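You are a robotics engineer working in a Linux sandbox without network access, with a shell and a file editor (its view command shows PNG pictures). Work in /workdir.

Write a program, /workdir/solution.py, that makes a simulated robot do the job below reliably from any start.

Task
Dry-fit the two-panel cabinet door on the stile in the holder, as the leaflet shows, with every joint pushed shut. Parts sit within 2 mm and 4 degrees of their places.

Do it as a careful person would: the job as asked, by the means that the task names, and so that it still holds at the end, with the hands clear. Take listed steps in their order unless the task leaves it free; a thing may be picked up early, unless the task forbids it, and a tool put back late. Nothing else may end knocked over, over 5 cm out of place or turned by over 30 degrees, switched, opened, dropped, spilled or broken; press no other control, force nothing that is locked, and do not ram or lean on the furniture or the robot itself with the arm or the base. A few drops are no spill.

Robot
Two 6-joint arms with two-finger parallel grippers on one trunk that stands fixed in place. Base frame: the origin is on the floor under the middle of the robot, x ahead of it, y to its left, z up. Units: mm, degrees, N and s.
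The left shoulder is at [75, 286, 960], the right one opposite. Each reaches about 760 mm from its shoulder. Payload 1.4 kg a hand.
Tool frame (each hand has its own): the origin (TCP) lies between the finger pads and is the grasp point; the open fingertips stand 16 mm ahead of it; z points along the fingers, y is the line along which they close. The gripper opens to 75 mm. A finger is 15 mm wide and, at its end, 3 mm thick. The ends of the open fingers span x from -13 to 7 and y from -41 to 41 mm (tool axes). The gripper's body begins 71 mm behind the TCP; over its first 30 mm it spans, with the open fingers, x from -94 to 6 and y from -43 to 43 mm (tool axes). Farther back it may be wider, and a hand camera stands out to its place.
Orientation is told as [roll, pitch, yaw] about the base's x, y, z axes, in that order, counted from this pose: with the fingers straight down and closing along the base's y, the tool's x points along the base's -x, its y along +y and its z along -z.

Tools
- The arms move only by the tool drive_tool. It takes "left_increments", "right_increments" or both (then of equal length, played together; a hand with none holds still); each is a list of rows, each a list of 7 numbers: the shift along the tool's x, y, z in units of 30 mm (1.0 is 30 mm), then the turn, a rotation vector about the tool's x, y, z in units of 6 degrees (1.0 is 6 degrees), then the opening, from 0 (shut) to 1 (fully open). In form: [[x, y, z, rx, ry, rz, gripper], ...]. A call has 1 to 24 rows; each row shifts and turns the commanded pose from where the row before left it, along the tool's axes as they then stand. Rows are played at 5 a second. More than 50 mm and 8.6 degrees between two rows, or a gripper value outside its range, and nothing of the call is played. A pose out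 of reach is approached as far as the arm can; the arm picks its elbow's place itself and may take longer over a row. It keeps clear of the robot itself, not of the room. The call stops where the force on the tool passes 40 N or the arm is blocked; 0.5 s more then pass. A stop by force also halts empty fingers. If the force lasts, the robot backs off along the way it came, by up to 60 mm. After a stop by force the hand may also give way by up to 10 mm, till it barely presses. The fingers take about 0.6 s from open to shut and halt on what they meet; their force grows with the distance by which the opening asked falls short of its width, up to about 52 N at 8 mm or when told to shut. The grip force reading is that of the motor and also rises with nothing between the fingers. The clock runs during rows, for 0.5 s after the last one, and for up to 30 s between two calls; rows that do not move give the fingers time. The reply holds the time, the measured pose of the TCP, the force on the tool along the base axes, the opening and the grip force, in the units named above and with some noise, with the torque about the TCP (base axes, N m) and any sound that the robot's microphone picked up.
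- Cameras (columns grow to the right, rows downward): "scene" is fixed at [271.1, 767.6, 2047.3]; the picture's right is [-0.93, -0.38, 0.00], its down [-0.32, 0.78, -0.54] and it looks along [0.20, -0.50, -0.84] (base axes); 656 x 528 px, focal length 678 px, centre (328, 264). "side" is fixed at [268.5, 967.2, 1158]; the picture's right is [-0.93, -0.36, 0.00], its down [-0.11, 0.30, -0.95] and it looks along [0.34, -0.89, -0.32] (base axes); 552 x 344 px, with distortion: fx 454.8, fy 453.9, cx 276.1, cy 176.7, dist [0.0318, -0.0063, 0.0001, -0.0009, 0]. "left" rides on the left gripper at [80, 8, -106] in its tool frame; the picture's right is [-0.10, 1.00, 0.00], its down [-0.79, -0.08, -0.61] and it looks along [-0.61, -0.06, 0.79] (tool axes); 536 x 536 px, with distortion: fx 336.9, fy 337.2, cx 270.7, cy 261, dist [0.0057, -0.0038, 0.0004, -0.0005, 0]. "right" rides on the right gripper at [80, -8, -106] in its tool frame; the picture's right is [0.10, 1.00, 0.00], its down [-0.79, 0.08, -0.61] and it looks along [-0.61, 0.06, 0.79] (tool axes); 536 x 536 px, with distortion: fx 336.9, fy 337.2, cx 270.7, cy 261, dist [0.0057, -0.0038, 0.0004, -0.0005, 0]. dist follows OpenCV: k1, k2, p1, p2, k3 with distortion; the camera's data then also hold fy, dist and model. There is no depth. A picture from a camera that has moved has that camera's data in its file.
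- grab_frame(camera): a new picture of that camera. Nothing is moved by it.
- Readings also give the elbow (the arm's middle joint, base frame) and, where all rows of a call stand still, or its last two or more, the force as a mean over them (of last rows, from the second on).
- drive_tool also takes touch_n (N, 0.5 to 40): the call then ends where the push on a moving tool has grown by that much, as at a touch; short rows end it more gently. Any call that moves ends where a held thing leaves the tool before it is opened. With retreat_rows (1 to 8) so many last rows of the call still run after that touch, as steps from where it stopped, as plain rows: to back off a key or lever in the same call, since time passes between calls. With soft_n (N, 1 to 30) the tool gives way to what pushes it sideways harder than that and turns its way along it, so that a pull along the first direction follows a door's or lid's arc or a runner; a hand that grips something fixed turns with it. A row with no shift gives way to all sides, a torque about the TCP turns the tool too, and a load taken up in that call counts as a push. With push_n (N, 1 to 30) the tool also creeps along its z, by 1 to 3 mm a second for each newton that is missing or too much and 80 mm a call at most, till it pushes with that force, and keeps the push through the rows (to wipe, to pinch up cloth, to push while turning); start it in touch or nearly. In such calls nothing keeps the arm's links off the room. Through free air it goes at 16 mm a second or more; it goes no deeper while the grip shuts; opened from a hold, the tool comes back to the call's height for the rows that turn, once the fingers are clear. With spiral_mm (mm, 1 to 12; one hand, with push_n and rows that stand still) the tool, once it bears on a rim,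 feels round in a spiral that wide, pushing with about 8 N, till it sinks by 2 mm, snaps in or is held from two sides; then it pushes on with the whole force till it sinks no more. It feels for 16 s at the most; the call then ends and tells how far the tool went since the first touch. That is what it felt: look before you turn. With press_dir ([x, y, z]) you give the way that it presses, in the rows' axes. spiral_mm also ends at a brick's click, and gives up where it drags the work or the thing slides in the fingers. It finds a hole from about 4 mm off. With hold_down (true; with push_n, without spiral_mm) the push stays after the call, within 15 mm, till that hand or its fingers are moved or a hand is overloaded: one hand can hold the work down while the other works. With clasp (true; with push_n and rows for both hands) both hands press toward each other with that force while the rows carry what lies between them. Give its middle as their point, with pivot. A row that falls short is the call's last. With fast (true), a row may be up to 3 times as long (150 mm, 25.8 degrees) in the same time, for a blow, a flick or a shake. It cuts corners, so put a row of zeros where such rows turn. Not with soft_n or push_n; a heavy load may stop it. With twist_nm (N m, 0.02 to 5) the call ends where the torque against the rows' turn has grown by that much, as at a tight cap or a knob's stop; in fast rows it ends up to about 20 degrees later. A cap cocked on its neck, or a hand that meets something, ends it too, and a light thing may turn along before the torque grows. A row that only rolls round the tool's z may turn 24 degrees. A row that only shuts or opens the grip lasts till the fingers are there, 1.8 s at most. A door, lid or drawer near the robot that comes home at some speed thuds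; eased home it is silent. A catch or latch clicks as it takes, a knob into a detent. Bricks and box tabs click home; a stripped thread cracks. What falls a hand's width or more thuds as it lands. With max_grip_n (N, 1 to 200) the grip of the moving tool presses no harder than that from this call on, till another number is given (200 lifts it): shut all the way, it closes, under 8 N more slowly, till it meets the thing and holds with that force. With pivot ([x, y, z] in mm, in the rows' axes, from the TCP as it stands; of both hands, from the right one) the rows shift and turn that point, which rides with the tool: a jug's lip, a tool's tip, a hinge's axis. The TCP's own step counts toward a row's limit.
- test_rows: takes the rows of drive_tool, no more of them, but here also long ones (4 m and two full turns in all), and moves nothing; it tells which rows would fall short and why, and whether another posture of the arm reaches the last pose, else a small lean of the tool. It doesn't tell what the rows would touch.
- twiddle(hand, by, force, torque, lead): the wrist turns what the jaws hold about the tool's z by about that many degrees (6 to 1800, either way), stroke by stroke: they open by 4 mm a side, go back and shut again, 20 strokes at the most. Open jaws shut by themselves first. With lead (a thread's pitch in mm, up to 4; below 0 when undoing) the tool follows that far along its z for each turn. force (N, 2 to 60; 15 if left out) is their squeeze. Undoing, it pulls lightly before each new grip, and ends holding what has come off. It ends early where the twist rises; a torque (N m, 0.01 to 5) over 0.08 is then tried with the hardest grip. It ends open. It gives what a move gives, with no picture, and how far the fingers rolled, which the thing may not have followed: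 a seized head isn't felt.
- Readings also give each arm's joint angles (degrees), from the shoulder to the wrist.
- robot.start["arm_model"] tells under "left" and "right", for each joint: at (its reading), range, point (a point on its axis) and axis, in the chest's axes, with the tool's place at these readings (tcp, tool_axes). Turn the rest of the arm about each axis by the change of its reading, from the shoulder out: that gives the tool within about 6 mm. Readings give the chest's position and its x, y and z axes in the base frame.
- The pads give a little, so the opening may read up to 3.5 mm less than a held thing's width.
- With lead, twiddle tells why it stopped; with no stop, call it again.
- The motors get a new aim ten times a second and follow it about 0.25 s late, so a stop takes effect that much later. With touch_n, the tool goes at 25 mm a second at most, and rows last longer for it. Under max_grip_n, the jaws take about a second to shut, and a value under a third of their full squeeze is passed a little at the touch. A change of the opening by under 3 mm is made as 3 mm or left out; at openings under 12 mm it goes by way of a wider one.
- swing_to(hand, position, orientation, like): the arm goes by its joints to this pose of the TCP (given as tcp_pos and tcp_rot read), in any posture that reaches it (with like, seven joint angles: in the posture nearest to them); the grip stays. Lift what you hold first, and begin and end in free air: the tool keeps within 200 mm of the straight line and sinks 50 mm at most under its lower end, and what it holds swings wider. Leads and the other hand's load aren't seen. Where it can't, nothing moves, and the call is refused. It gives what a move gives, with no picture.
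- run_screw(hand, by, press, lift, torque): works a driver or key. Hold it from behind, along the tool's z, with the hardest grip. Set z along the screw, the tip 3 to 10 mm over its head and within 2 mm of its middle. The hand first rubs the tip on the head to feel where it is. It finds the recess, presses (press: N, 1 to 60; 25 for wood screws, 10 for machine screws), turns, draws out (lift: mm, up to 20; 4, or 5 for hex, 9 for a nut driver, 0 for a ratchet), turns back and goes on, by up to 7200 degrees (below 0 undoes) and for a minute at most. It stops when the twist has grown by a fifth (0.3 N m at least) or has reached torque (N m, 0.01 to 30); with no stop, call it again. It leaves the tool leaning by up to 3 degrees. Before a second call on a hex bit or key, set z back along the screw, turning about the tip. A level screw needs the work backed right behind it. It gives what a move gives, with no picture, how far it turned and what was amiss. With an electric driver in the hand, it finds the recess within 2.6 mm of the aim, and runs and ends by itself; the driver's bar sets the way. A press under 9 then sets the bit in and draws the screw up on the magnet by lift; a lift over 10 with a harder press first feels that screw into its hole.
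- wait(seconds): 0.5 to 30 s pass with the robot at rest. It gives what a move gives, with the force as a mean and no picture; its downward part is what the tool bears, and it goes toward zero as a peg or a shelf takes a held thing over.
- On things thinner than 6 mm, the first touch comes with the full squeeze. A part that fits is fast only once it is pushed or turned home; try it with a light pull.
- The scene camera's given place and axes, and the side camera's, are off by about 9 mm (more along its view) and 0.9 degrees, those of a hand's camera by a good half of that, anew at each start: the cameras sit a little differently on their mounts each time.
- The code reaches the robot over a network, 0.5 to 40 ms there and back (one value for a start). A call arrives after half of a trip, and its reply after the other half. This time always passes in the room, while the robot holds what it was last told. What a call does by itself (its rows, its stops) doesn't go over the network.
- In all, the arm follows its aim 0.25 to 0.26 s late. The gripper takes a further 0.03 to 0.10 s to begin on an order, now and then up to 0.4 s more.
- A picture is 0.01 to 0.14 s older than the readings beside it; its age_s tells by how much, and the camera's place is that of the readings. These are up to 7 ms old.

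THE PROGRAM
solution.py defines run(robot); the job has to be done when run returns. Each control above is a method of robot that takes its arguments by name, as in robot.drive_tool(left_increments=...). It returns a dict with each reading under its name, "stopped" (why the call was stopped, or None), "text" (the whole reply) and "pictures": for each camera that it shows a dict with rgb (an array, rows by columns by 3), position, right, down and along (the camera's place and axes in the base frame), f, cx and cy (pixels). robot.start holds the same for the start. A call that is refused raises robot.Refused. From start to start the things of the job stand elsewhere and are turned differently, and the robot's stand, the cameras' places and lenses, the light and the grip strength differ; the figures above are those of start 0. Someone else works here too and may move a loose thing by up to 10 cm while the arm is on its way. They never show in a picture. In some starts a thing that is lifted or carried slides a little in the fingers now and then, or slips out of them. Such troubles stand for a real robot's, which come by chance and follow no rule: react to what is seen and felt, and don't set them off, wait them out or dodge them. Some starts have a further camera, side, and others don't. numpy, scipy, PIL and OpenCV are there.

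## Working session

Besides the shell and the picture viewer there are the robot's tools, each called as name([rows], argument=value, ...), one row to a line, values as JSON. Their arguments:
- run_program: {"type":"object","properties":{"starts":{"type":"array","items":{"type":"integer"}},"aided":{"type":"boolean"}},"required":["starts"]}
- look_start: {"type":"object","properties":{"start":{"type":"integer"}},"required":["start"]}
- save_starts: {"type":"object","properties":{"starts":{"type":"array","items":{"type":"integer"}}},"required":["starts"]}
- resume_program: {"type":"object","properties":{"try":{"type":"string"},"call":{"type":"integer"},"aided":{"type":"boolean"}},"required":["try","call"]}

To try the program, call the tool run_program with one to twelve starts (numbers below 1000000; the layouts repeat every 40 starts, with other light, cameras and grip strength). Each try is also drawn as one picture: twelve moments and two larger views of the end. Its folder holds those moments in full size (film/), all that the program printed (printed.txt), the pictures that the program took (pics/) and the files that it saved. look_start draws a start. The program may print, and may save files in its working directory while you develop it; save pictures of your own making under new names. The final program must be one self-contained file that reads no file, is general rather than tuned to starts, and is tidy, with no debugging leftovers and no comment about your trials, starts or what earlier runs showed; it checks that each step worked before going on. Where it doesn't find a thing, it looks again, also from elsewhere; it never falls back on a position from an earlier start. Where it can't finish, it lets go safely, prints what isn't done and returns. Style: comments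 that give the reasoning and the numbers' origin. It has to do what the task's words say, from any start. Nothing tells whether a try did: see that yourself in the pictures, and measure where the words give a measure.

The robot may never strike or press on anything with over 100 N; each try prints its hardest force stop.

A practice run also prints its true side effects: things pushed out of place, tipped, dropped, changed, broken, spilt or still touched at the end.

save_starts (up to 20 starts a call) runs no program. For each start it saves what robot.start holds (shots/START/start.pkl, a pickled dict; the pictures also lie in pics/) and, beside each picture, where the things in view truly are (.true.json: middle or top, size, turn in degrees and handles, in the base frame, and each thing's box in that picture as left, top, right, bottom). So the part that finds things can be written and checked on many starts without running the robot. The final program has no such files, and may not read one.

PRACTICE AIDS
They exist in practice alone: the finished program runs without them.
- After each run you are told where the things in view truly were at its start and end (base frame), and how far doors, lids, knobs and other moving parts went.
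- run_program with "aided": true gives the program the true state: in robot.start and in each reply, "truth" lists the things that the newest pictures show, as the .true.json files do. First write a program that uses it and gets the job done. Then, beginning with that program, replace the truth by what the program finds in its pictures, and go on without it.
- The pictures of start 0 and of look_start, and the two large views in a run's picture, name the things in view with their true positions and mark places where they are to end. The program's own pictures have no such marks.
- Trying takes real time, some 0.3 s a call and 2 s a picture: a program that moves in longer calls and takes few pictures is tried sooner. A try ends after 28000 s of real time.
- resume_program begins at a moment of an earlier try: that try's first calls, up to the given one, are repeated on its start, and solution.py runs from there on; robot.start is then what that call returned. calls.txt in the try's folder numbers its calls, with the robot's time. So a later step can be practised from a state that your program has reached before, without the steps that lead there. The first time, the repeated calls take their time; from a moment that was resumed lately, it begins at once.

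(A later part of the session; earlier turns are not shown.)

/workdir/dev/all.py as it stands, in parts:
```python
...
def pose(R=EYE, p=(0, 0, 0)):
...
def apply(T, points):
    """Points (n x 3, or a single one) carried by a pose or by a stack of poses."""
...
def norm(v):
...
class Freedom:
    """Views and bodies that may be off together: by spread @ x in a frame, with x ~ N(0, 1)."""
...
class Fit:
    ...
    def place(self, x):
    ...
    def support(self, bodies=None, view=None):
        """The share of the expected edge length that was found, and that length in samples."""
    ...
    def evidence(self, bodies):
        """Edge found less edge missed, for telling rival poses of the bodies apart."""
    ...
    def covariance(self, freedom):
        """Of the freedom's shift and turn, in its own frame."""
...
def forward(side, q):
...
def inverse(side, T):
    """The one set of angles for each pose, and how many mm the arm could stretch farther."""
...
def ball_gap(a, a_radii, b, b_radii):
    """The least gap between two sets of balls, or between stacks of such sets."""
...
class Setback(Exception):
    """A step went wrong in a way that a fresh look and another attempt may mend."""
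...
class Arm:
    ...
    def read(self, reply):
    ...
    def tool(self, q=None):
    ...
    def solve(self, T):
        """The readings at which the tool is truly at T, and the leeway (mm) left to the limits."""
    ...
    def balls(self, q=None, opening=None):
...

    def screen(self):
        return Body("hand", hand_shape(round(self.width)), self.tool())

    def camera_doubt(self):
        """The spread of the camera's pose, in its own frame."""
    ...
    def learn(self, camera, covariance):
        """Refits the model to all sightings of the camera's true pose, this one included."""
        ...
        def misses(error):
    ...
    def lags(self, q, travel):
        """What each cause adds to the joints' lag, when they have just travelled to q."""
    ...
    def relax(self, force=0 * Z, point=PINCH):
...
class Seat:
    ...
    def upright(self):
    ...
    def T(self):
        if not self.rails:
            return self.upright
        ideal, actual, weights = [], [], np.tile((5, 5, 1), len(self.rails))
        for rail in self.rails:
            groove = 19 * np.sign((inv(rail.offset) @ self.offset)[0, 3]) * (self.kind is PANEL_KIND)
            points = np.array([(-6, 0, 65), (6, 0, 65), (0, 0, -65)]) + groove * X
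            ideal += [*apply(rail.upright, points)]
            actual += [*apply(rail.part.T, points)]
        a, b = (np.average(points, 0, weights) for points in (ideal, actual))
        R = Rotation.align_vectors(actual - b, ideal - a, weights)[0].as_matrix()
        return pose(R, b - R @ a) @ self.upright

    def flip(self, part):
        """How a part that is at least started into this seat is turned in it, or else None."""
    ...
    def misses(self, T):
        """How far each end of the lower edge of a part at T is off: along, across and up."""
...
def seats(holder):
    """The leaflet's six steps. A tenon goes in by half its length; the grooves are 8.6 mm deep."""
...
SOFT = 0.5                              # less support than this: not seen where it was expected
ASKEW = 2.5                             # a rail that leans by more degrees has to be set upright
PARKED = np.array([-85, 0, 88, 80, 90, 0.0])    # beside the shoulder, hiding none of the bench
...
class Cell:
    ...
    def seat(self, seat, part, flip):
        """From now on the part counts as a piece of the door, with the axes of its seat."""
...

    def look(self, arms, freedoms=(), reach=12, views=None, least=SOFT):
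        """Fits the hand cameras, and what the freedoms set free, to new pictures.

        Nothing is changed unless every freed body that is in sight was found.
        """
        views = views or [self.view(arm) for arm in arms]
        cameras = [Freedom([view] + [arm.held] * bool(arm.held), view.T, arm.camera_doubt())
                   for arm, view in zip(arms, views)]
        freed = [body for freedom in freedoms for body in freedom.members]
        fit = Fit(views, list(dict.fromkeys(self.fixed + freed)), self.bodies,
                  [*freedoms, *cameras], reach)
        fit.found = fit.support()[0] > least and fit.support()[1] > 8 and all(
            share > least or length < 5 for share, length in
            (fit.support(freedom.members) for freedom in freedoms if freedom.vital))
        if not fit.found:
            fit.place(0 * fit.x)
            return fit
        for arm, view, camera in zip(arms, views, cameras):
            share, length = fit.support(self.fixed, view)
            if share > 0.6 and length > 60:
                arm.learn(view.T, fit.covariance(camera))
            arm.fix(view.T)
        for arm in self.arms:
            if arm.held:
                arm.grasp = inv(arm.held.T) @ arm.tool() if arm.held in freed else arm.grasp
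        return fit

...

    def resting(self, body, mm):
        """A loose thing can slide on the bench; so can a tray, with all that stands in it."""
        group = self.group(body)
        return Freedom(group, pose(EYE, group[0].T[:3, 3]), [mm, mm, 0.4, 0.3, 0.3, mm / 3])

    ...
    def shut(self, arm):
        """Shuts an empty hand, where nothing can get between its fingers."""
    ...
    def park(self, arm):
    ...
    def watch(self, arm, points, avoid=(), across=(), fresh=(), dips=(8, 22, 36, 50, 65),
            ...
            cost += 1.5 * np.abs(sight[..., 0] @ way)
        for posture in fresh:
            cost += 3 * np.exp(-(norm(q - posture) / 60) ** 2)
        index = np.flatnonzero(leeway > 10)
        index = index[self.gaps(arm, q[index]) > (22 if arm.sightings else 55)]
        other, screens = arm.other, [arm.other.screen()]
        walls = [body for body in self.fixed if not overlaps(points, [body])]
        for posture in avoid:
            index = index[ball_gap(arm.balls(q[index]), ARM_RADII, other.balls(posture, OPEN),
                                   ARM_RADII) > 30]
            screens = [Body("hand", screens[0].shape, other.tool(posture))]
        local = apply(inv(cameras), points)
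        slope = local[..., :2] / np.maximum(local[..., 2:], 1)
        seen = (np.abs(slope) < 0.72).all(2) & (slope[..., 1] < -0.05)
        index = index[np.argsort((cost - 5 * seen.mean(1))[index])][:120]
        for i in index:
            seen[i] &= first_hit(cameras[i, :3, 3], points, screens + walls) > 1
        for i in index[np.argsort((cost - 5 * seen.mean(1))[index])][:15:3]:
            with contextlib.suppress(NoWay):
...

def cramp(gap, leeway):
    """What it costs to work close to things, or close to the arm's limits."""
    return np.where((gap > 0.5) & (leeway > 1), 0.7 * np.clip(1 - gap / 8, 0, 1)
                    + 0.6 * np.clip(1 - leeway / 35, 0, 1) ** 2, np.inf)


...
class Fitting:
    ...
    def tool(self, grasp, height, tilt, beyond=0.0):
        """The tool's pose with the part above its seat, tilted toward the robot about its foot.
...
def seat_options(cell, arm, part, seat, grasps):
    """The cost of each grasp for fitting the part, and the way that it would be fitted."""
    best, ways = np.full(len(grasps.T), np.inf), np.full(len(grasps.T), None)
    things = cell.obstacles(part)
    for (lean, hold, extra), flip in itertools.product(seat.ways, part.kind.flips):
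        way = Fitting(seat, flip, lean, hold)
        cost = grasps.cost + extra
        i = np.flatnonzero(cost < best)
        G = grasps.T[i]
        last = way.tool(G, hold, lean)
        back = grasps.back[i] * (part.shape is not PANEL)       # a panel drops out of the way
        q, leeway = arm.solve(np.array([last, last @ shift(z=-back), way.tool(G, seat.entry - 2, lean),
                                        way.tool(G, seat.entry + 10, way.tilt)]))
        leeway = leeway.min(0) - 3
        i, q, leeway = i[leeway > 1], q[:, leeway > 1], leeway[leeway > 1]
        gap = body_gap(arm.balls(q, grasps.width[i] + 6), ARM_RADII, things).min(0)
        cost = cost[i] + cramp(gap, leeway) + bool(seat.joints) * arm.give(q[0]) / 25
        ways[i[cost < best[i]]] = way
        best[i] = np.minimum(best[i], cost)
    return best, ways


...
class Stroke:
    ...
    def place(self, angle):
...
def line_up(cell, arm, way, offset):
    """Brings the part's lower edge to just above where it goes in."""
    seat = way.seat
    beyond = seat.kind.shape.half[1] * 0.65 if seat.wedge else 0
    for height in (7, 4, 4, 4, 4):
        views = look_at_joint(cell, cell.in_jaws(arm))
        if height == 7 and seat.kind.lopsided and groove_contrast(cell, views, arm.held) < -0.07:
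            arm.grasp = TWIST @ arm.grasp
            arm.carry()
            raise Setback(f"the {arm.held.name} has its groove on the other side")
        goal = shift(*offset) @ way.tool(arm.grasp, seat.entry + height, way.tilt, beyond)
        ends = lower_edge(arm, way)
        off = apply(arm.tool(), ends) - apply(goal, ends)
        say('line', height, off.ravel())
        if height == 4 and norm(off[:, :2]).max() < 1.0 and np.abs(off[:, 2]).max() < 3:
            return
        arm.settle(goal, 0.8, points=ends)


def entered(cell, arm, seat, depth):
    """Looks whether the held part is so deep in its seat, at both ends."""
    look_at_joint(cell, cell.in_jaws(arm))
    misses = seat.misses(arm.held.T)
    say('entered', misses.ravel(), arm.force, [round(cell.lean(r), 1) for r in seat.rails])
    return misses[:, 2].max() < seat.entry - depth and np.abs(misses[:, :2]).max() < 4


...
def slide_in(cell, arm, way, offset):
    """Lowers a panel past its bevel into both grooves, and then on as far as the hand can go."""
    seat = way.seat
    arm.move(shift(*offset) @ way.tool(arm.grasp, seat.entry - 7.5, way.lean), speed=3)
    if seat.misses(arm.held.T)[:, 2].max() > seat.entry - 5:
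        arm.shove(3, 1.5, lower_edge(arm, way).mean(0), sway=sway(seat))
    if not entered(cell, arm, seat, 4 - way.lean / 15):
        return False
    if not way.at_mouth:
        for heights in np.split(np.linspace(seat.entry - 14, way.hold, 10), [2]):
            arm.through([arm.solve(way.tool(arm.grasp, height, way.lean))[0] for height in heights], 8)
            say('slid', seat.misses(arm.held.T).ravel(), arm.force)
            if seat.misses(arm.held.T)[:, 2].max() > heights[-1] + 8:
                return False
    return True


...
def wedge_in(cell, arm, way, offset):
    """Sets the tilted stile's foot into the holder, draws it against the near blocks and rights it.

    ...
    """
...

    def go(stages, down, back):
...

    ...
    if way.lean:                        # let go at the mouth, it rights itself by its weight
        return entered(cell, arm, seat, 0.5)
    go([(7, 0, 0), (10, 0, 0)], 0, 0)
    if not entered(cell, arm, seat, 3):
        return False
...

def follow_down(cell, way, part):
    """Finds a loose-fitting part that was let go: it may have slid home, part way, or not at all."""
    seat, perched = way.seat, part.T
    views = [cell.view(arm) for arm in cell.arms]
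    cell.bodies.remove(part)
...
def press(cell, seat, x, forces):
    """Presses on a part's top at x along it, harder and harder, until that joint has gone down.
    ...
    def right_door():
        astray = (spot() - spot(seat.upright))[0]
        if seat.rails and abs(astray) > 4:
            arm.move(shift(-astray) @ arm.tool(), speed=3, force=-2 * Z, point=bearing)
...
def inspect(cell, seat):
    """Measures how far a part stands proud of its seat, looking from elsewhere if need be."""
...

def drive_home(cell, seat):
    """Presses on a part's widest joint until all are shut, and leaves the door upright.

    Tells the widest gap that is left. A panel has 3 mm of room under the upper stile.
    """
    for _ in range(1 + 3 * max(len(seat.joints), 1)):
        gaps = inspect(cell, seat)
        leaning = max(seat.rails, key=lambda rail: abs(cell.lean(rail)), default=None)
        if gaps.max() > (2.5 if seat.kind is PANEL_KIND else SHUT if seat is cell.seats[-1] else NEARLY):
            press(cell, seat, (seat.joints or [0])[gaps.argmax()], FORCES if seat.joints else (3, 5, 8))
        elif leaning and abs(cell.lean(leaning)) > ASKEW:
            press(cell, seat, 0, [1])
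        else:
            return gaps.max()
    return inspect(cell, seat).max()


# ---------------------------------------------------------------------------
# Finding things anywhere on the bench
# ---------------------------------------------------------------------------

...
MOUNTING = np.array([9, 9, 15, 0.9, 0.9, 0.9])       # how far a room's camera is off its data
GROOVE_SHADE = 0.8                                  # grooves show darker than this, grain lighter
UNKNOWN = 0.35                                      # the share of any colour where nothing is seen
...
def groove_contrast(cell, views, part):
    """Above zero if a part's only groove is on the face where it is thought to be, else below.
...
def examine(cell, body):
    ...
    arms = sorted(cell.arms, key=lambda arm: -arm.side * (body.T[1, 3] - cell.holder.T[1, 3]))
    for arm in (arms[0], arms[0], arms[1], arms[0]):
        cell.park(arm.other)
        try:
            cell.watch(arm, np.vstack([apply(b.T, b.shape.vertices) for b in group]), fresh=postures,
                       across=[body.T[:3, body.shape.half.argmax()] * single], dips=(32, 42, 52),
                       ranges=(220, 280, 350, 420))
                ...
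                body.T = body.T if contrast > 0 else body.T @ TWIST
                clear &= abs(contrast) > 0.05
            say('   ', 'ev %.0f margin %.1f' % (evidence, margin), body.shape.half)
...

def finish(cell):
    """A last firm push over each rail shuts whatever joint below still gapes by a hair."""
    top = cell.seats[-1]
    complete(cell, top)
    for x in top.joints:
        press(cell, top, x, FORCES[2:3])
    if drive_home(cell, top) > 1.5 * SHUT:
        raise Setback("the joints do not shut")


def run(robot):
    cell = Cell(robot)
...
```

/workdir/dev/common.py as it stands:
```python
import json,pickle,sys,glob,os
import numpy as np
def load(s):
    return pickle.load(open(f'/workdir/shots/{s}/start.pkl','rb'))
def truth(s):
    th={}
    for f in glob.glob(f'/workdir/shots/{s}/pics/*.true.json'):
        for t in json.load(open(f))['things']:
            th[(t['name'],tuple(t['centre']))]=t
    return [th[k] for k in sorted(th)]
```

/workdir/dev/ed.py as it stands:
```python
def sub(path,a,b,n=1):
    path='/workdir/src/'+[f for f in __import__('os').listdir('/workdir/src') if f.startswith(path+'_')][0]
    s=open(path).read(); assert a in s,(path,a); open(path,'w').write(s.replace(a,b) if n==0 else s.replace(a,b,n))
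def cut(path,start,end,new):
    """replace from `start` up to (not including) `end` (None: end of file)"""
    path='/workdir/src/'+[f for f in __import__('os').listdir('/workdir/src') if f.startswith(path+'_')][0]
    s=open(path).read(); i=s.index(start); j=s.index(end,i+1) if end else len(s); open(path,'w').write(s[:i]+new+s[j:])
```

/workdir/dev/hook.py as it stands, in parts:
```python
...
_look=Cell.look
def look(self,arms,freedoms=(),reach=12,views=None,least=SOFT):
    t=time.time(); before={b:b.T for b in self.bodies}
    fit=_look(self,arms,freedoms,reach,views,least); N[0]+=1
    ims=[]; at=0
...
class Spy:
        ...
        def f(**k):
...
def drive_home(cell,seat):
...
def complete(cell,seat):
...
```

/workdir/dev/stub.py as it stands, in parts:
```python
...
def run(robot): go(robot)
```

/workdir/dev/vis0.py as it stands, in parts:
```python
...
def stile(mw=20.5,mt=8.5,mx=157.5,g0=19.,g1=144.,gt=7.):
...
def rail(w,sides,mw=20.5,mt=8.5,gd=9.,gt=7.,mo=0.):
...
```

View /workdir/dev/m.png

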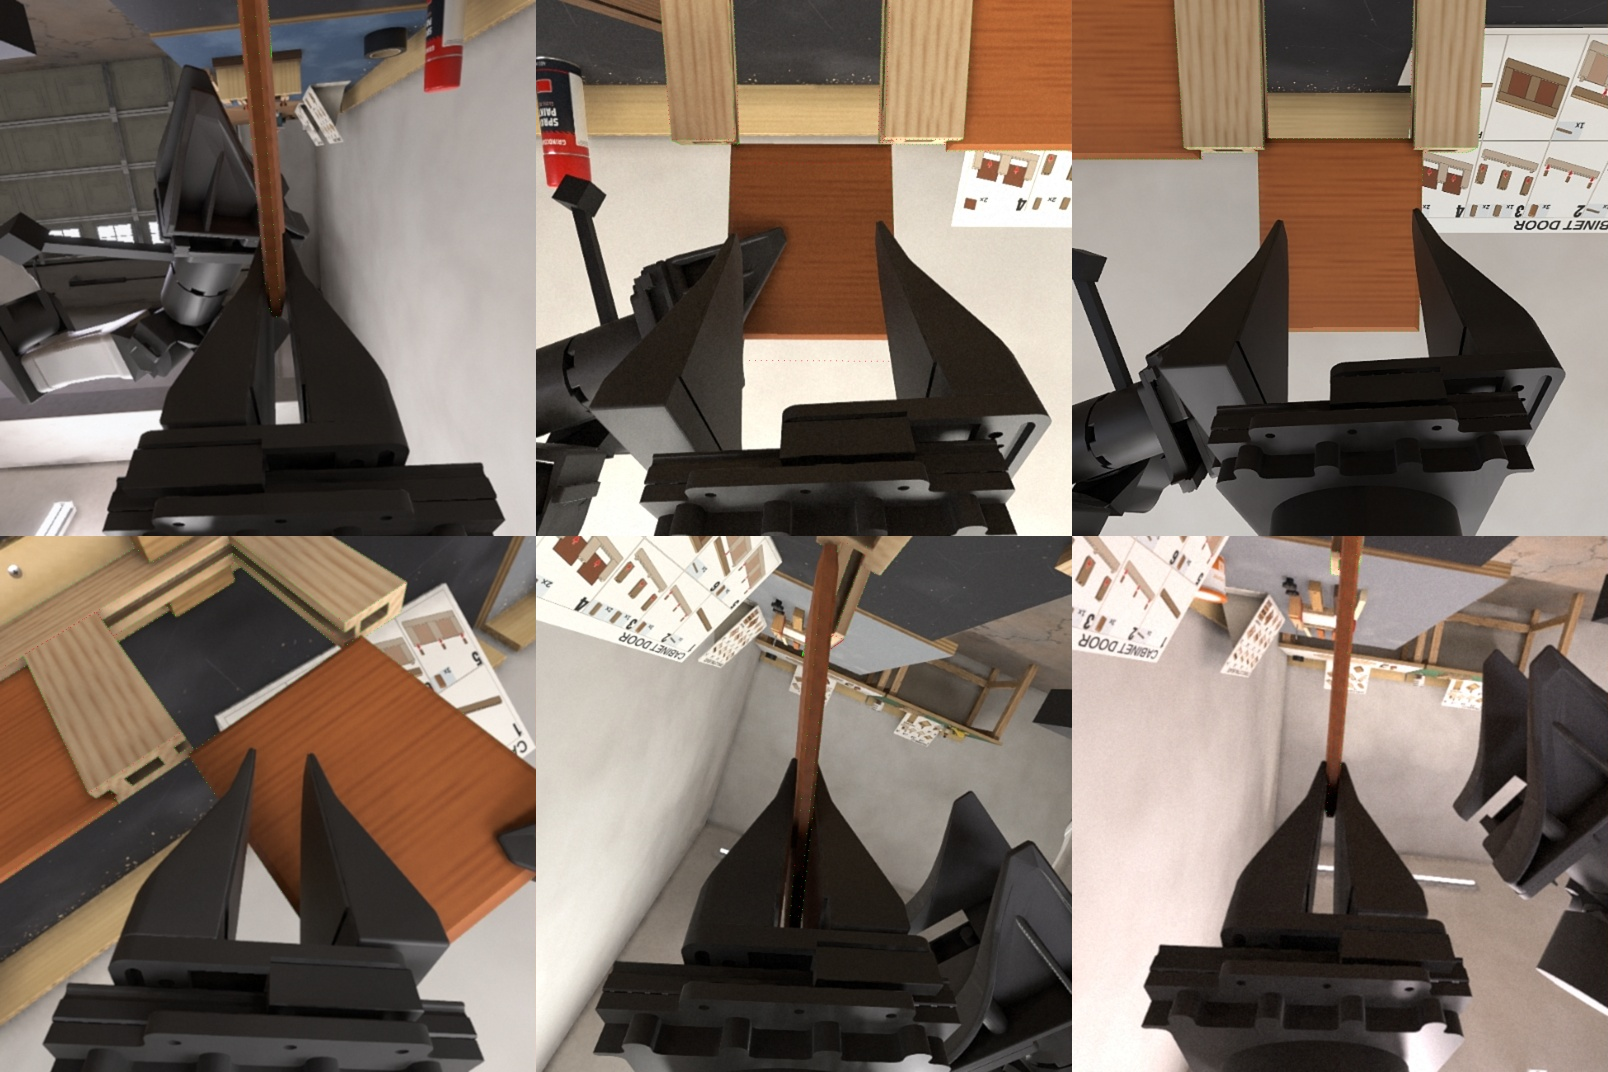

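```bash
cd /workdir; f() { W=170 ./trc $1 | awk -F'[][]' -v a=$2 -v b=$3 '$2>=a && $2<=b' | grep -v 'look L.*True\|show\|PRINT\|still\|groove\|] line' | sed 's/np.float64//g; s/| stile.*//' | cut -c1-150; }; f 22 1127 1300 | head -40; echo; f 3 643 820 | head -40
```

```text
[1127] ===== upper stile
[1127] plan 2.6 right [-6.2 0.2 20.9 173. 0.3 47.8] 0.0 None
[1145] plan 0.3 left [-71.3 0. -15.7 -90. -0. -155.9] 0.0 (0, 0)
[1174] down [-1. 0.5 18.9 -1. 0.3 18.6] [1.8 -0.9 -0.3]
[1178] entered [-0.6 3.4 0. -1.2 -1.9 20.1] [-0.3 -0.7 -0.2] [(-0.7), (-0.4), (0.2)]
[1194] down [-0.3 0.8 17.1 -0.3 1.8 16.4] [2.8 -1.3 -0.5]
[1198] entered [-0.9 2.4 1.2 -0.9 -1. 1.2] [-1.5 0.1 -1.9] [(-0.7), (-0.2), (-0.1)]
[1200] push 16 [0.1 3.2 0.1 0.1 -0.1 1.4] [0.3 -0.5 -0.2] give 6.4
[1202] seen [0.2 1.2 0.5 0.2 -0. 0.6] [0.2 0.1 -0.2 0.5 -0.2 0.1] [(-1.2), (-0.7), (-0.6)]
[1207] seated upper stile [0.1 0.7 0.1 0.1 0.1 0.3] [(-0.9), (-0.1), (-0.8)]
[1207] true 0.2993220344219971 [([497.0, -110.0, 950.0], 90.0, 179)]
[1207] ===== upper stile
[1209] seated upper stile [0.1 0.8 -0.1 0.1 0.1 0.2] [(-0.9), (0.0), (-0.8)]
[1209] true 0.19977563472482318 [([497.0, -110.0, 950.0], 90.0, 179)]
[1222] drive_tool ['stopped in row 8 (left hand): the arm was blocked (hand on something outside); the commanded pose is now the measured one']
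[1225] press left -157.5 35 give 5.0 pitch 30 sunk 0.9 [0. 0. 0. 0. 0. 0.] [6.2 -2.7 1.9] [(0.4), (0.4), (0.4)]
[1239] drive_tool ['stopped in row 8 (right hand): the arm was blocked (hand on something outside); the commanded pose is now the measured one']
[1242] press right 0.0 35 give 4.1 pitch 24 sunk 5.3 [0. 0.1 0.8 0. 0.1 1.4] [14.2 -4. -3.4] [(3.1), (3.2), (3.3)]
[1243] righted -10.152960854093067
[1252] FAR 0 right [11.9 -3.4 1.8 0.8 3.7 -0.] [0.1 -1.2 1.1 -3.6 -0.5 0.1] [0.2 -0.3 0.5]
[1259] FAR 0 right [10.2 -2.5 -1.2 0.7 2.8 -0.3] [-0. -0.5 0.6 -2.9 -0.5 0.2] [2. 1.1 1.1]
[1265] drive_tool ['stopped in row 7 (right hand): the force on the tool passed its limit at 40 N (the readings are from after the stop); the commande
[1268] press right 157.5 35 give 2.6 pitch 18 sunk 12.1 [0. -0. 0. 0. -0. 0.] [-32.9 -0.4 -10.3] [(2.4), (2.6), (2.5)]
[1269] righted -7.723193945343951
[1272] seated upper stile [0.5 -2.5 0. 0.5 0.8 -0.2] [(0.4), (1.7), (1.5)]
[1272] true 0.01582296975574593 [([492.0, -110.0, 950.0], 90.0, 178)]

[643] ===== upper stile
[643] plan 2.4 right [6. -0.2 19.9 0. -149.5 -0.2] 0.0 None
[657] plan 0.2 left [71.8 -0.1 -15.1 -0.1 -59.9 -0.2] 0.0 (0, 0)
[689] down [0.2 2. 20. 0.2 1.8 21.4] [3.6 -1. -0.4]
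[693] entered [0.2 0.3 22.1 -0.4 0.3 0.2] [0.5 0.3 -1.] [(-0.5), (-0.0), (0.2)]
[701] down [0.1 0.2 18.9 0.1 -0.1 19.3] [1.7 0.2 -0.5]
[705] entered [-0.8 0.5 8.1 -0.8 -0.1 4.8] [-2.2 0.2 -2.2] [(-0.1), (0.0), (-0.2)]
[707] push 16 [-0.3 2.1 3. -0.3 1. 3.5] [0.3 -0.1 -0.3] give 6.0
[709] seen [-0. 0.1 0.1 -0.2 1.3 8.6] [-0.2 -0. -0.1 0.1 1.2 0.1] [(-0.9), (-0.8), (-0.4)]
[714] seated upper stile [-0.2 -0.7 -0.2 -0.3 0.8 7.2] [(0.2), (-0.2), (0.4)]
[728] press right 157.5 18 give 3.3 pitch 18 sunk 5.8 [-0.2 0. 13.6 -0.4 0.1 -0.] [-0.7 -1.8 2.3] [(0.3), (-0.3), (-0.4)]
[731] seated upper stile [1.1 1.4 6.5 1.1 -0.5 6.2] [(0.7), (-0.3), (-0.5)]
[748] press left -157.5 18 give 4.6 pitch 24 sunk 0.4 [0.1 -0.2 3.7 0.1 -0.1 7.2] [3.1 0.7 2.1] [(-1.9), (-2.3), (-1.9)]
[749] righted 7.185634985729166
[753] press left -157.5 27 give 4.6 pitch 24 sunk 0.9 [0. 0. -0.1 0. 0. 1.3] [6.8 2. 1.5] [(-1.1), (-0.6), (-0.8)]
[756] seated upper stile [0.1 0.1 0.2 0.1 0.5 0.3] [(-0.6), (-0.3), (-0.5)]
[756] true 0.25509302984220983 [([497.0, -60.0, 950.0], 90.0, 180)]
[756] ===== upper stile
[758] seated upper stile [0.1 0.1 0.3 0.1 0.3 0.] [(-0.6), (-0.4), (-0.5)]
[758] true 0.25661976799718333 [([497.0, -60.0, 950.0], 90.0, 180)]
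[769] drive_tool ['stopped in row 8 (left hand): the arm was blocked (hand on something outside); the commanded pose is now the measured one']
[772] press left -157.5 35 give 4.2 pitch 24 sunk 0.5 [0.1 0.1 -0.1 0.1 0.1 2.5] [9.8 -1.3 2.3] [(0.9), (0.5), (0.7)]
[784] drive_tool ['stopped in row 9 (right hand): the arm was blocked (hand on something outside); the commanded pose is now the measured one']
[787] press right 0.0 35 give 4.6 pitch 30 sunk 1.0 [0. 0. -0. -0. 0. -0.] [-0.1 0.5 2.2] [(0.0), (-0.5), (-0.4)]
[794] FAR 0 right [8. -0.6 1.7 0.7 2.2 -0.7] [-0.3 -0.6 0.2 -1.9 -0.4 0.3] [4.1 0.5 4.4]
[807] drive_tool ['stopped in row 7 (right hand): the arm was blocked (hand on something outside); the commanded pose is now the measured one']
[810] press right 157.5 35 give 3.3 pitch 18 sunk 0.5 [0. 0. 0. 0. 0. 0.] [-2.5 -1.9 2.] [(-0.5), (-0.5), (-0.7)]
[813] seated upper stile [1. -0.6 0. 1. -0.3 0.5] [(-0.5), (-0.6), (-0.7)]
[813] true 0.48998436328793527 [([497.0, -60.0, 949.0], 90.0, 180)]
```

```bash
cd /workdir; PYTHONPATH=dev python3 - <<'E'
from ed import *
sub('k','GROOVE_SHADE = 0.8 ','GROOVE_SHADE = 0.9 ')
sub('k','''    for arm in (arms[0], arms[0], arms[1], arms[0]):
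        cell.park(arm.other)''','''    # Seen from above, a groove's lit wall looks like the wood beside it.
    low = (24, 32) if single else (40, 52)
    for arm, dips in ((arms[0], low), (arms[0], (36, 48)), (arms[1], low), (arms[0], (44, 60))):
        cell.park(arm.other)''')
sub('k','dips=(32, 42, 52),','dips=dips,')
sub('k','clear &= abs(contrast) > 0.05','clear &= abs(contrast) > 0.06 or dips[0] > 40')
sub('j','groove_contrast(cell, views, arm.held) < -0.07','groove_contrast(cell, views, arm.held) < -0.06')
cut('g','    def look(self, arms','    def resting(','''    def look(self, arms, freedoms=(), reach=12, views=None, least=SOFT, widths=(1,)):
        """Fits the hand cameras, and what the freedoms set free, to new pictures.

        While the fit is not good, the vital freedoms are widened by the next of the `widths`.
        Nothing is changed unless their bodies were found, or are out of sight.
        """
        views = views or [self.view(arm) for arm in arms]
        freed = [body for freedom in freedoms for body in freedom.members]
        vital, trials = [freedom.members for freedom in freedoms if freedom.vital], []
        for width in widths:
            cameras = [Freedom([view] + [arm.held] * bool(arm.held), view.T, arm.camera_doubt())
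                       for arm, view in zip(arms, views)]
            widened = [Freedom(f.members, f.frame, f.spread * (width if f.vital else 1)) for f in freedoms]
            fit = Fit(views, list(dict.fromkeys(self.fixed + freed)), self.bodies, widened + cameras,
                      reach * width ** 0.8)
            worst = min([fit.support()[0] * (fit.support()[1] > 8)] + [
                share for share, length in map(fit.support, vital) if length > 5])
            trials.append((fit.evidence(None) - 5 * np.log(width), worst, fit, fit.x, cameras))
            fit.place(0 * fit.x)
            if worst > GOOD:
                break
        _, worst, fit, x, cameras = max(trials, key=lambda trial: (trial[1] > least, trial[0]))
        fit.found = worst > least
        if not fit.found:
            return fit
        fit.place(x)
        for arm, view, camera in zip(arms, views, cameras):
            share, length = fit.support(self.fixed, view)
            if share > 0.6 and length > 60:
                arm.learn(view.T, fit.covariance(camera))
            arm.fix(view.T)
        for arm in self.arms:
            if arm.held:
                arm.grasp = inv(arm.held.T) @ arm.tool() if arm.held in freed else arm.grasp
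        return fit

    def locate(self, arms, freedoms, reach=12, least=SOFT):
        """A look that has to succeed."""
        fit = self.look(arms, freedoms, reach, None, least, (1, 2, 4))
        if not fit.found:
            raise Setback(f"the {freedoms[0].members[0].name} is not where it should be")
        return fit.views

''')
sub('g','''ASKEW = 2.5 ''','''GOOD = 0.68                             # with more support, no better place is looked for
ASKEW = 2.5 ''')
sub('g','''            index = index[ball_gap(arm.balls(q[index]), ARM_RADII, other.balls(posture, OPEN),
                                   ARM_RADII) > 30]
''','''            index = index[ball_gap(arm.balls(q[index]), ARM_RADII, *other.laden(posture, OPEN)) > 30]
''')
sub('e','''    def screen(self):''','''    def laden(self, q, opening):
        """The balls of the arm and of what it holds, and their radii."""
        if not self.held:
            return self.balls(q, opening), ARM_RADII
        kind = self.held.kind
        return (np.vstack([self.balls(q, opening), apply(self.tool(q) @ inv(self.grasp), kind.balls)]),
                np.concatenate([ARM_RADII, kind.radii]))

    def screen(self):''')
sub('j','''    return misses[:, 2].max() < seat.entry - depth and np.abs(misses[:, :2]).max() < 4
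''','''    return misses[:, 2].max() < seat.entry - depth and np.abs(misses[:, :2]).max() < within
''')
sub('j','''def entered(cell, arm, seat, depth):
    """Looks whether the held part is so deep in its seat, at both ends."""''','''def entered(cell, arm, seat, depth, within=8):
    """Looks whether the held part is so deep in its seat at both ends; beside it, it is 13 mm off."""''')
sub('j','entered(cell, arm, seat, 0.5)','entered(cell, arm, seat, 0.5, 4)')
sub('j','entered(cell, arm, seat, 3)','entered(cell, arm, seat, 3, 5)')
sub('j','entered(cell, arm, seat, 4 - way.lean / 15)','entered(cell, arm, seat, 4 - way.lean / 15, 5)')
sub('j','''            if seat.misses(arm.held.T)[:, 2].max() > heights[-1] + 8:
                return False
''','''            if seat.misses(arm.held.T)[:, 2].max() > heights[-1] + 8:
                arm.relax()             # the hand cants it; let go, it goes on by itself
                return entered(cell, arm, seat, 11, 3)
''')
sub('j','''        follow_down(cell, way, part)
    if seat.flip(part) is None:
        raise Setback(f"the {part.name} has not gone into its seat")
''','''        follow_down(cell, way, part)
        if seat.flip(part) is None:
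            raise Setback(f"the {part.name} has not gone into its seat")
''')
sub('h','''def cramp(gap, leeway):''','''def cramp(gap, leeway, fine=False):''')
sub('h','''+ 0.6 * np.clip(1 - leeway / 35, 0, 1) ** 2''','''+ (1.8 if fine else 0.6) * np.clip(1 - leeway / 35, 0, 1) ** 2''')
sub('h','cost[i] + cramp(gap, leeway) + bool','cost[i] + cramp(gap, leeway, True) + bool')
sub('f','''            actual += [*apply(rail.part.T, points)]''','''            actual += [*apply(rail.part.T, points) - rail.gaps(rail.part.T) * Z]''')
cut('j','def drive_home(cell, seat):',None,'''def drive_home(cell, seat):
    """Presses on a part until all its joints are shut, and leaves the door upright.

    Tells the widest gap that is left. A panel has 3 mm of room under the upper stile. That stile
    stands 150 mm above where the door leans from, so it may lean by about a degree only.
    """
    last = seat is cell.seats[-1]
    allowed = 2.5 if seat.kind is PANEL_KIND else SHUT if last else NEARLY
    for count in range(1 + 3 * max(len(seat.joints), 1)):
        gaps = inspect(cell, seat)
        if gaps.max() > allowed:
            # Pressed at an end, a stile may just see-saw about a tight joint in its middle.
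            joint = 1 if last and count % 2 == 0 and gaps[1] > 2 else gaps.argmax()
            press(cell, seat, (seat.joints or [0])[joint], FORCES if seat.joints else (3, 5, 8))
        elif seat.rails and abs(np.mean([*map(cell.lean, seat.rails)])) > (1.0 if last else ASKEW):
            press(cell, seat, 0, [1])
        else:
            return gaps.max()
    return inspect(cell, seat).max()
''')
sub('j','if seat.rails and abs(astray) > 4:','if seat.rails and abs(astray) > (4 if max(forces) > 1 else 1.5):')
cut('l','def finish(cell):','def run(','''def finish(cell):
    """If the upper stile is at its height over the lower one, all joints between them are shut."""
    top = cell.seats[-1]
    complete(cell, top)
    if inspect(cell, top).max() > 1.5 * SHUT:
        raise Setback("the joints do not shut")


''')
s=open('/workdir/dev/hook.py').read()
s=s.replace("def look(self,arms,freedoms=(),reach=12,views=None,least=SOFT):","def look(self,arms,freedoms=(),reach=12,views=None,least=SOFT,widths=(1,)):").replace("fit=_look(self,arms,freedoms,reach,views,least); N[0]+=1","fit=_look(self,arms,freedoms,reach,views,least,widths); N[0]+=1; freedoms=fit.freedoms[:len(freedoms)]")
open('/workdir/dev/hook.py','w').write(s)
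E
cat > dev/t21.py <<'E'
from sim import *
import glob,sys
data=[[json.loads(l) for l in open(f)] for f in sorted(glob.glob('/workdir/runs/029*/lag.txt'))]
def trial(walk,base=0.03,nudges=True,fr=0.7,slk=1.5,out=40,sense=False):
    res={'first':[],'next':[],'nudge':[]}
    for rows in data:
        for name in('left','right'):
            arm=Arm.__new__(Arm); arm.side=1 if name=='left' else -1
            c=np.concatenate([np.zeros(7), FRICTION, np.zeros(6)]); P=np.diag(np.concatenate([np.full(7, 1.5), FRICTION / 2, np.full(6, 0.15)]) ** 2); last=None
            for n,N,kind,q,tr,aim,act,load in rows:
                if n!=name: continue
                q,tr,aim,act,load=map(np.array,(q,tr,aim,act,load))
                d=0 if last is None else norm(q-last); last=q
                H=arm.lags(q,tr); miss=aim-act-load-H@c
                e=norm((forward(arm.side,act+miss)-forward(arm.side,act))[:2,3])
                res['nudge' if kind=='nudge' else 'first' if d>15 else 'next'].append(e)
                if kind=='nudge' and not nudges: continue
                P=P+np.diag([0]*13+list((base**2+np.array(walk)**2*min(d/40,1))*np.ones(6)))
                slack = inverse(arm.side, pose(EYE, slk * EYE) @ forward(arm.side, q))[0] - q
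                R=np.diag((fr*FRICTION)**2*(1+(kind=='nudge')*2*(np.abs(tr)<.1)))+slack.T@slack
                S=H@P@H.T+R
                g=P@H.T@np.linalg.inv(S)/(1+miss@np.linalg.solve(S,miss)/out)
                c=c+g@miss; P=P-g@H@P
    return ' '.join('%s n%d med %.2f p90 %.2f'%(k,len(v),np.median(v),np.percentile(v,90)) for k,v in res.items())
if __name__=='__main__':
    print('now',trial(0,nudges=False))
    print('nudges',trial(0))
    for w in(.1,.25,.5): print(w,trial(w)); print(w,'wrist',trial([w/3,w/3,w/3,w,w,w]))
    for slk in(.3,.7): print('slk',slk,trial([.08,.08,.08,.25,.25,.25],slk=slk))
E
cd dev; time python3 t21.py
```

```text
now first n682 med 1.33 p90 2.59 next n497 med 1.06 p90 2.66 nudge n879 med 1.73 p90 9.26
nudges first n682 med 1.34 p90 2.64 next n497 med 0.97 p90 2.34 nudge n879 med 1.33 p90 4.36
0.1 first n682 med 1.36 p90 2.81 next n497 med 0.96 p90 2.47 nudge n879 med 1.28 p90 3.64
0.1 wrist first n682 med 1.35 p90 2.72 next n497 med 0.93 p90 2.35 nudge n879 med 1.30 p90 3.92
0.25 first n682 med 1.48 p90 3.01 next n497 med 0.92 p90 2.57 nudge n879 med 1.16 p90 3.25
0.25 wrist first n682 med 1.37 p90 2.84 next n497 med 0.92 p90 2.45 nudge n879 med 1.22 p90 3.37
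0.5 first n682 med 1.57 p90 3.53 next n497 med 0.97 p90 2.31 nudge n879 med 1.08 p90 2.90
0.5 wrist first n682 med 1.48 p90 3.03 next n497 med 0.91 p90 2.43 nudge n879 med 1.17 p90 3.16
slk 0.3 first n682 med 1.44 p90 2.97 next n497 med 0.89 p90 2.46 nudge n879 med 1.17 p90 3.42
slk 0.7 first n682 med 1.43 p90 2.90 next n497 med 0.90 p90 2.42 nudge n879 med 1.18 p90 3.31
real	0m12.244s
user	0m12.012s
sys	0m0.175s
```

```bash
cd /workdir/dev; cat t16.py t13.py; sed -n 1,30p core.py | cut -c1-160
```

```text
from sim import *
import core as C
C.say=lambda *a:0
for n in map(int,sys.argv[1:]):
    cell=Cell(Fake(n)); h=HOLD[n][1]; h=np.round((h[:2]-[-3,-10])/50)*50+[-3,-10]; W=world(cell,truth(n),h); t0=time.time()
    if 'stand' not in W: print(n,'no stand'); continue
    for a in cell.arms: a.q=PARKED
    cell.seats=seats(cell.holder)
    cell.bodies=[b for b in cell.bodies if b not in W['rail'] and b is not max(W['stile'],key=lambda p:p.T[0,3])]
    for s in cell.seats[:7]:
        p=Part('x',s.kind,s.T); cell.bodies.append(p); cell.seat(s,p,np.eye(4))
    st=W['stand']; out=[]; home=st.T
    def play(self,cell,arm,hand,angle):
        M=self.place(angle)@inv(st.T)
        for b in cell.group(st): b.T=M@b.T
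        w=log6(inv(home)@st.T); out.append('%s%+d(%.0f/%.0f)'%(arm.name[0],angle*np.sign(self.lever),norm(w[:2]),w[5]))
    Stroke.play=play; C.survey=lambda c:0
    try:
        for s in cell.seats[7:9]:
            for _ in range(3):
                p=choose(cell,s)
                if pick_cost(cell,p)>.9: bring_round(cell,st)
            P=Plan(cell,p,s); e=min((seat_options(cell,a,p,s,p.kind.grasps) for a in cell.arms),key=lambda o:o[0].min()); w=P.way or e[1][e[0].argmin()]
            out.append('p%.1f/%.1f%s[%s,%s]'%(pick_cost(cell,p),P.cost,'' if P.way else 'H',w and w.lean,w and w.hold))
            p.T=s.T; p.carrier=None; cell.seat(s,p,np.eye(4))
        put_back(cell)
    except Setback as e: out.append(str(e))
    print(n,h[0].astype(int),*out,'%.0fs'%(time.time()-t0),flush=True)
from sim import *
import core as C
C.say=lambda *a:0
PANEL_KIND.leans=(0,)
for n in map(int,sys.argv[1:]):
    cell=Cell(Fake(n)); h=HOLD[n][1]; h=np.round((h[:2]-[-3,-10])/50)*50+[-3,-10]; W=world(cell,truth(n),h)
    if 'stand' not in W: print(n,'no stand'); continue
    for a in cell.arms: a.q=PARKED
    cell.seats=seats(cell.holder)
    cell.bodies=[b for b in cell.bodies if b not in W['rail'] and b is not max(W['stile'],key=lambda p:p.T[0,3])]
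    for s in cell.seats[:7]:
        p=Part('x',s.kind,s.T); cell.bodies.append(p); cell.seat(s,p,np.eye(4))
    st=W['stand']; ps=sorted(W['panel'],key=lambda p:p.T[0,3]); T0=[b.T for b in [st]+ps]
    ax=st.T[:3,0]*np.sign(st.T[1,0]); out=[]
    for ang in (0,-15,15,-27,27,-40,40,-55,55,-70,70):
        M=about(T0[0][:3,3]+55*np.cross(ax,Z),rz(ang))
        for b,T in zip([st]+ps,T0): b.T=M@T
        c=[]
        for p in ps:
            c.append(min(pick_options(cell,a,p)[0].min() for a in cell.arms)); cell.bodies.remove(p)
        cell.bodies+=ps; out.append('%d:%s'%(ang,'/'.join('%.1f'%x if np.isfinite(x) else '-' for x in c)))
    print(n,h[0].astype(int),T0[0][:2,3].round().astype(int),'%3.0f'%(np.degrees(np.arctan2(-ax[0],ax[1]))),' '.join(out),flush=True)
import glob,sys,pickle,json,time,os
_src=''.join(open(f).read() for f in sorted(glob.glob('/workdir/src/[a-z]_*.py')))
exec(compile(_src,'/workdir/dev/all.py','exec')); open('/workdir/dev/all.py','w').write(_src)
from common import load,truth
np.set_printoptions(precision=1,suppress=True,linewidth=170)
def draw(v,bodies,scene=None,k=1,im=None,col=(0,255,0)):
    if im is None: im=cv2.resize(v.rgb[:,:,::-1],None,fx=k,fy=k,interpolation=cv2.INTER_CUBIC)
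    for b in bodies:
        e=Edges(v,b,bodies if scene is None else scene)
        for u in e.uv: cv2.circle(im,(int((u[0]+.5)*k),int((u[1]+.5)*k)),1 if k>1 else 0,col,-1)
    return im
def mosaic(ims,n,path='/workdir/dev/m.png'):
    h=max(i.shape[0] for i in ims); w=max(i.shape[1] for i in ims)
    ims=[np.pad(i,((0,h-i.shape[0]),(0,w-i.shape[1]),(0,0))) for i in ims]
    while len(ims)%n: ims.append(np.zeros_like(ims[0]))
    cv2.imwrite(path,np.vstack([np.hstack(ims[i:i+n]) for i in range(0,len(ims),n)]))
def truth_bodies(tr):
    B=[]
    for t in tr:
        sh={'door stile':STILE,'narrow rail':NARROW_RAIL,'wide rail':WIDE_RAIL,'door panel':PANEL,'tenon block':BLOCK,'panel stand':STAND,'beech tenon':TENON}.g
        if sh is None: continue
        c=list(t['centre'])
        if sh is STILE and t['tilt']==0: c[2]+=.5
        B.append(Body(t['name'],sh,pose(rz(t['yaw'])@rx(90 if t['tilt']==90 else 0),c)))
    return B
```

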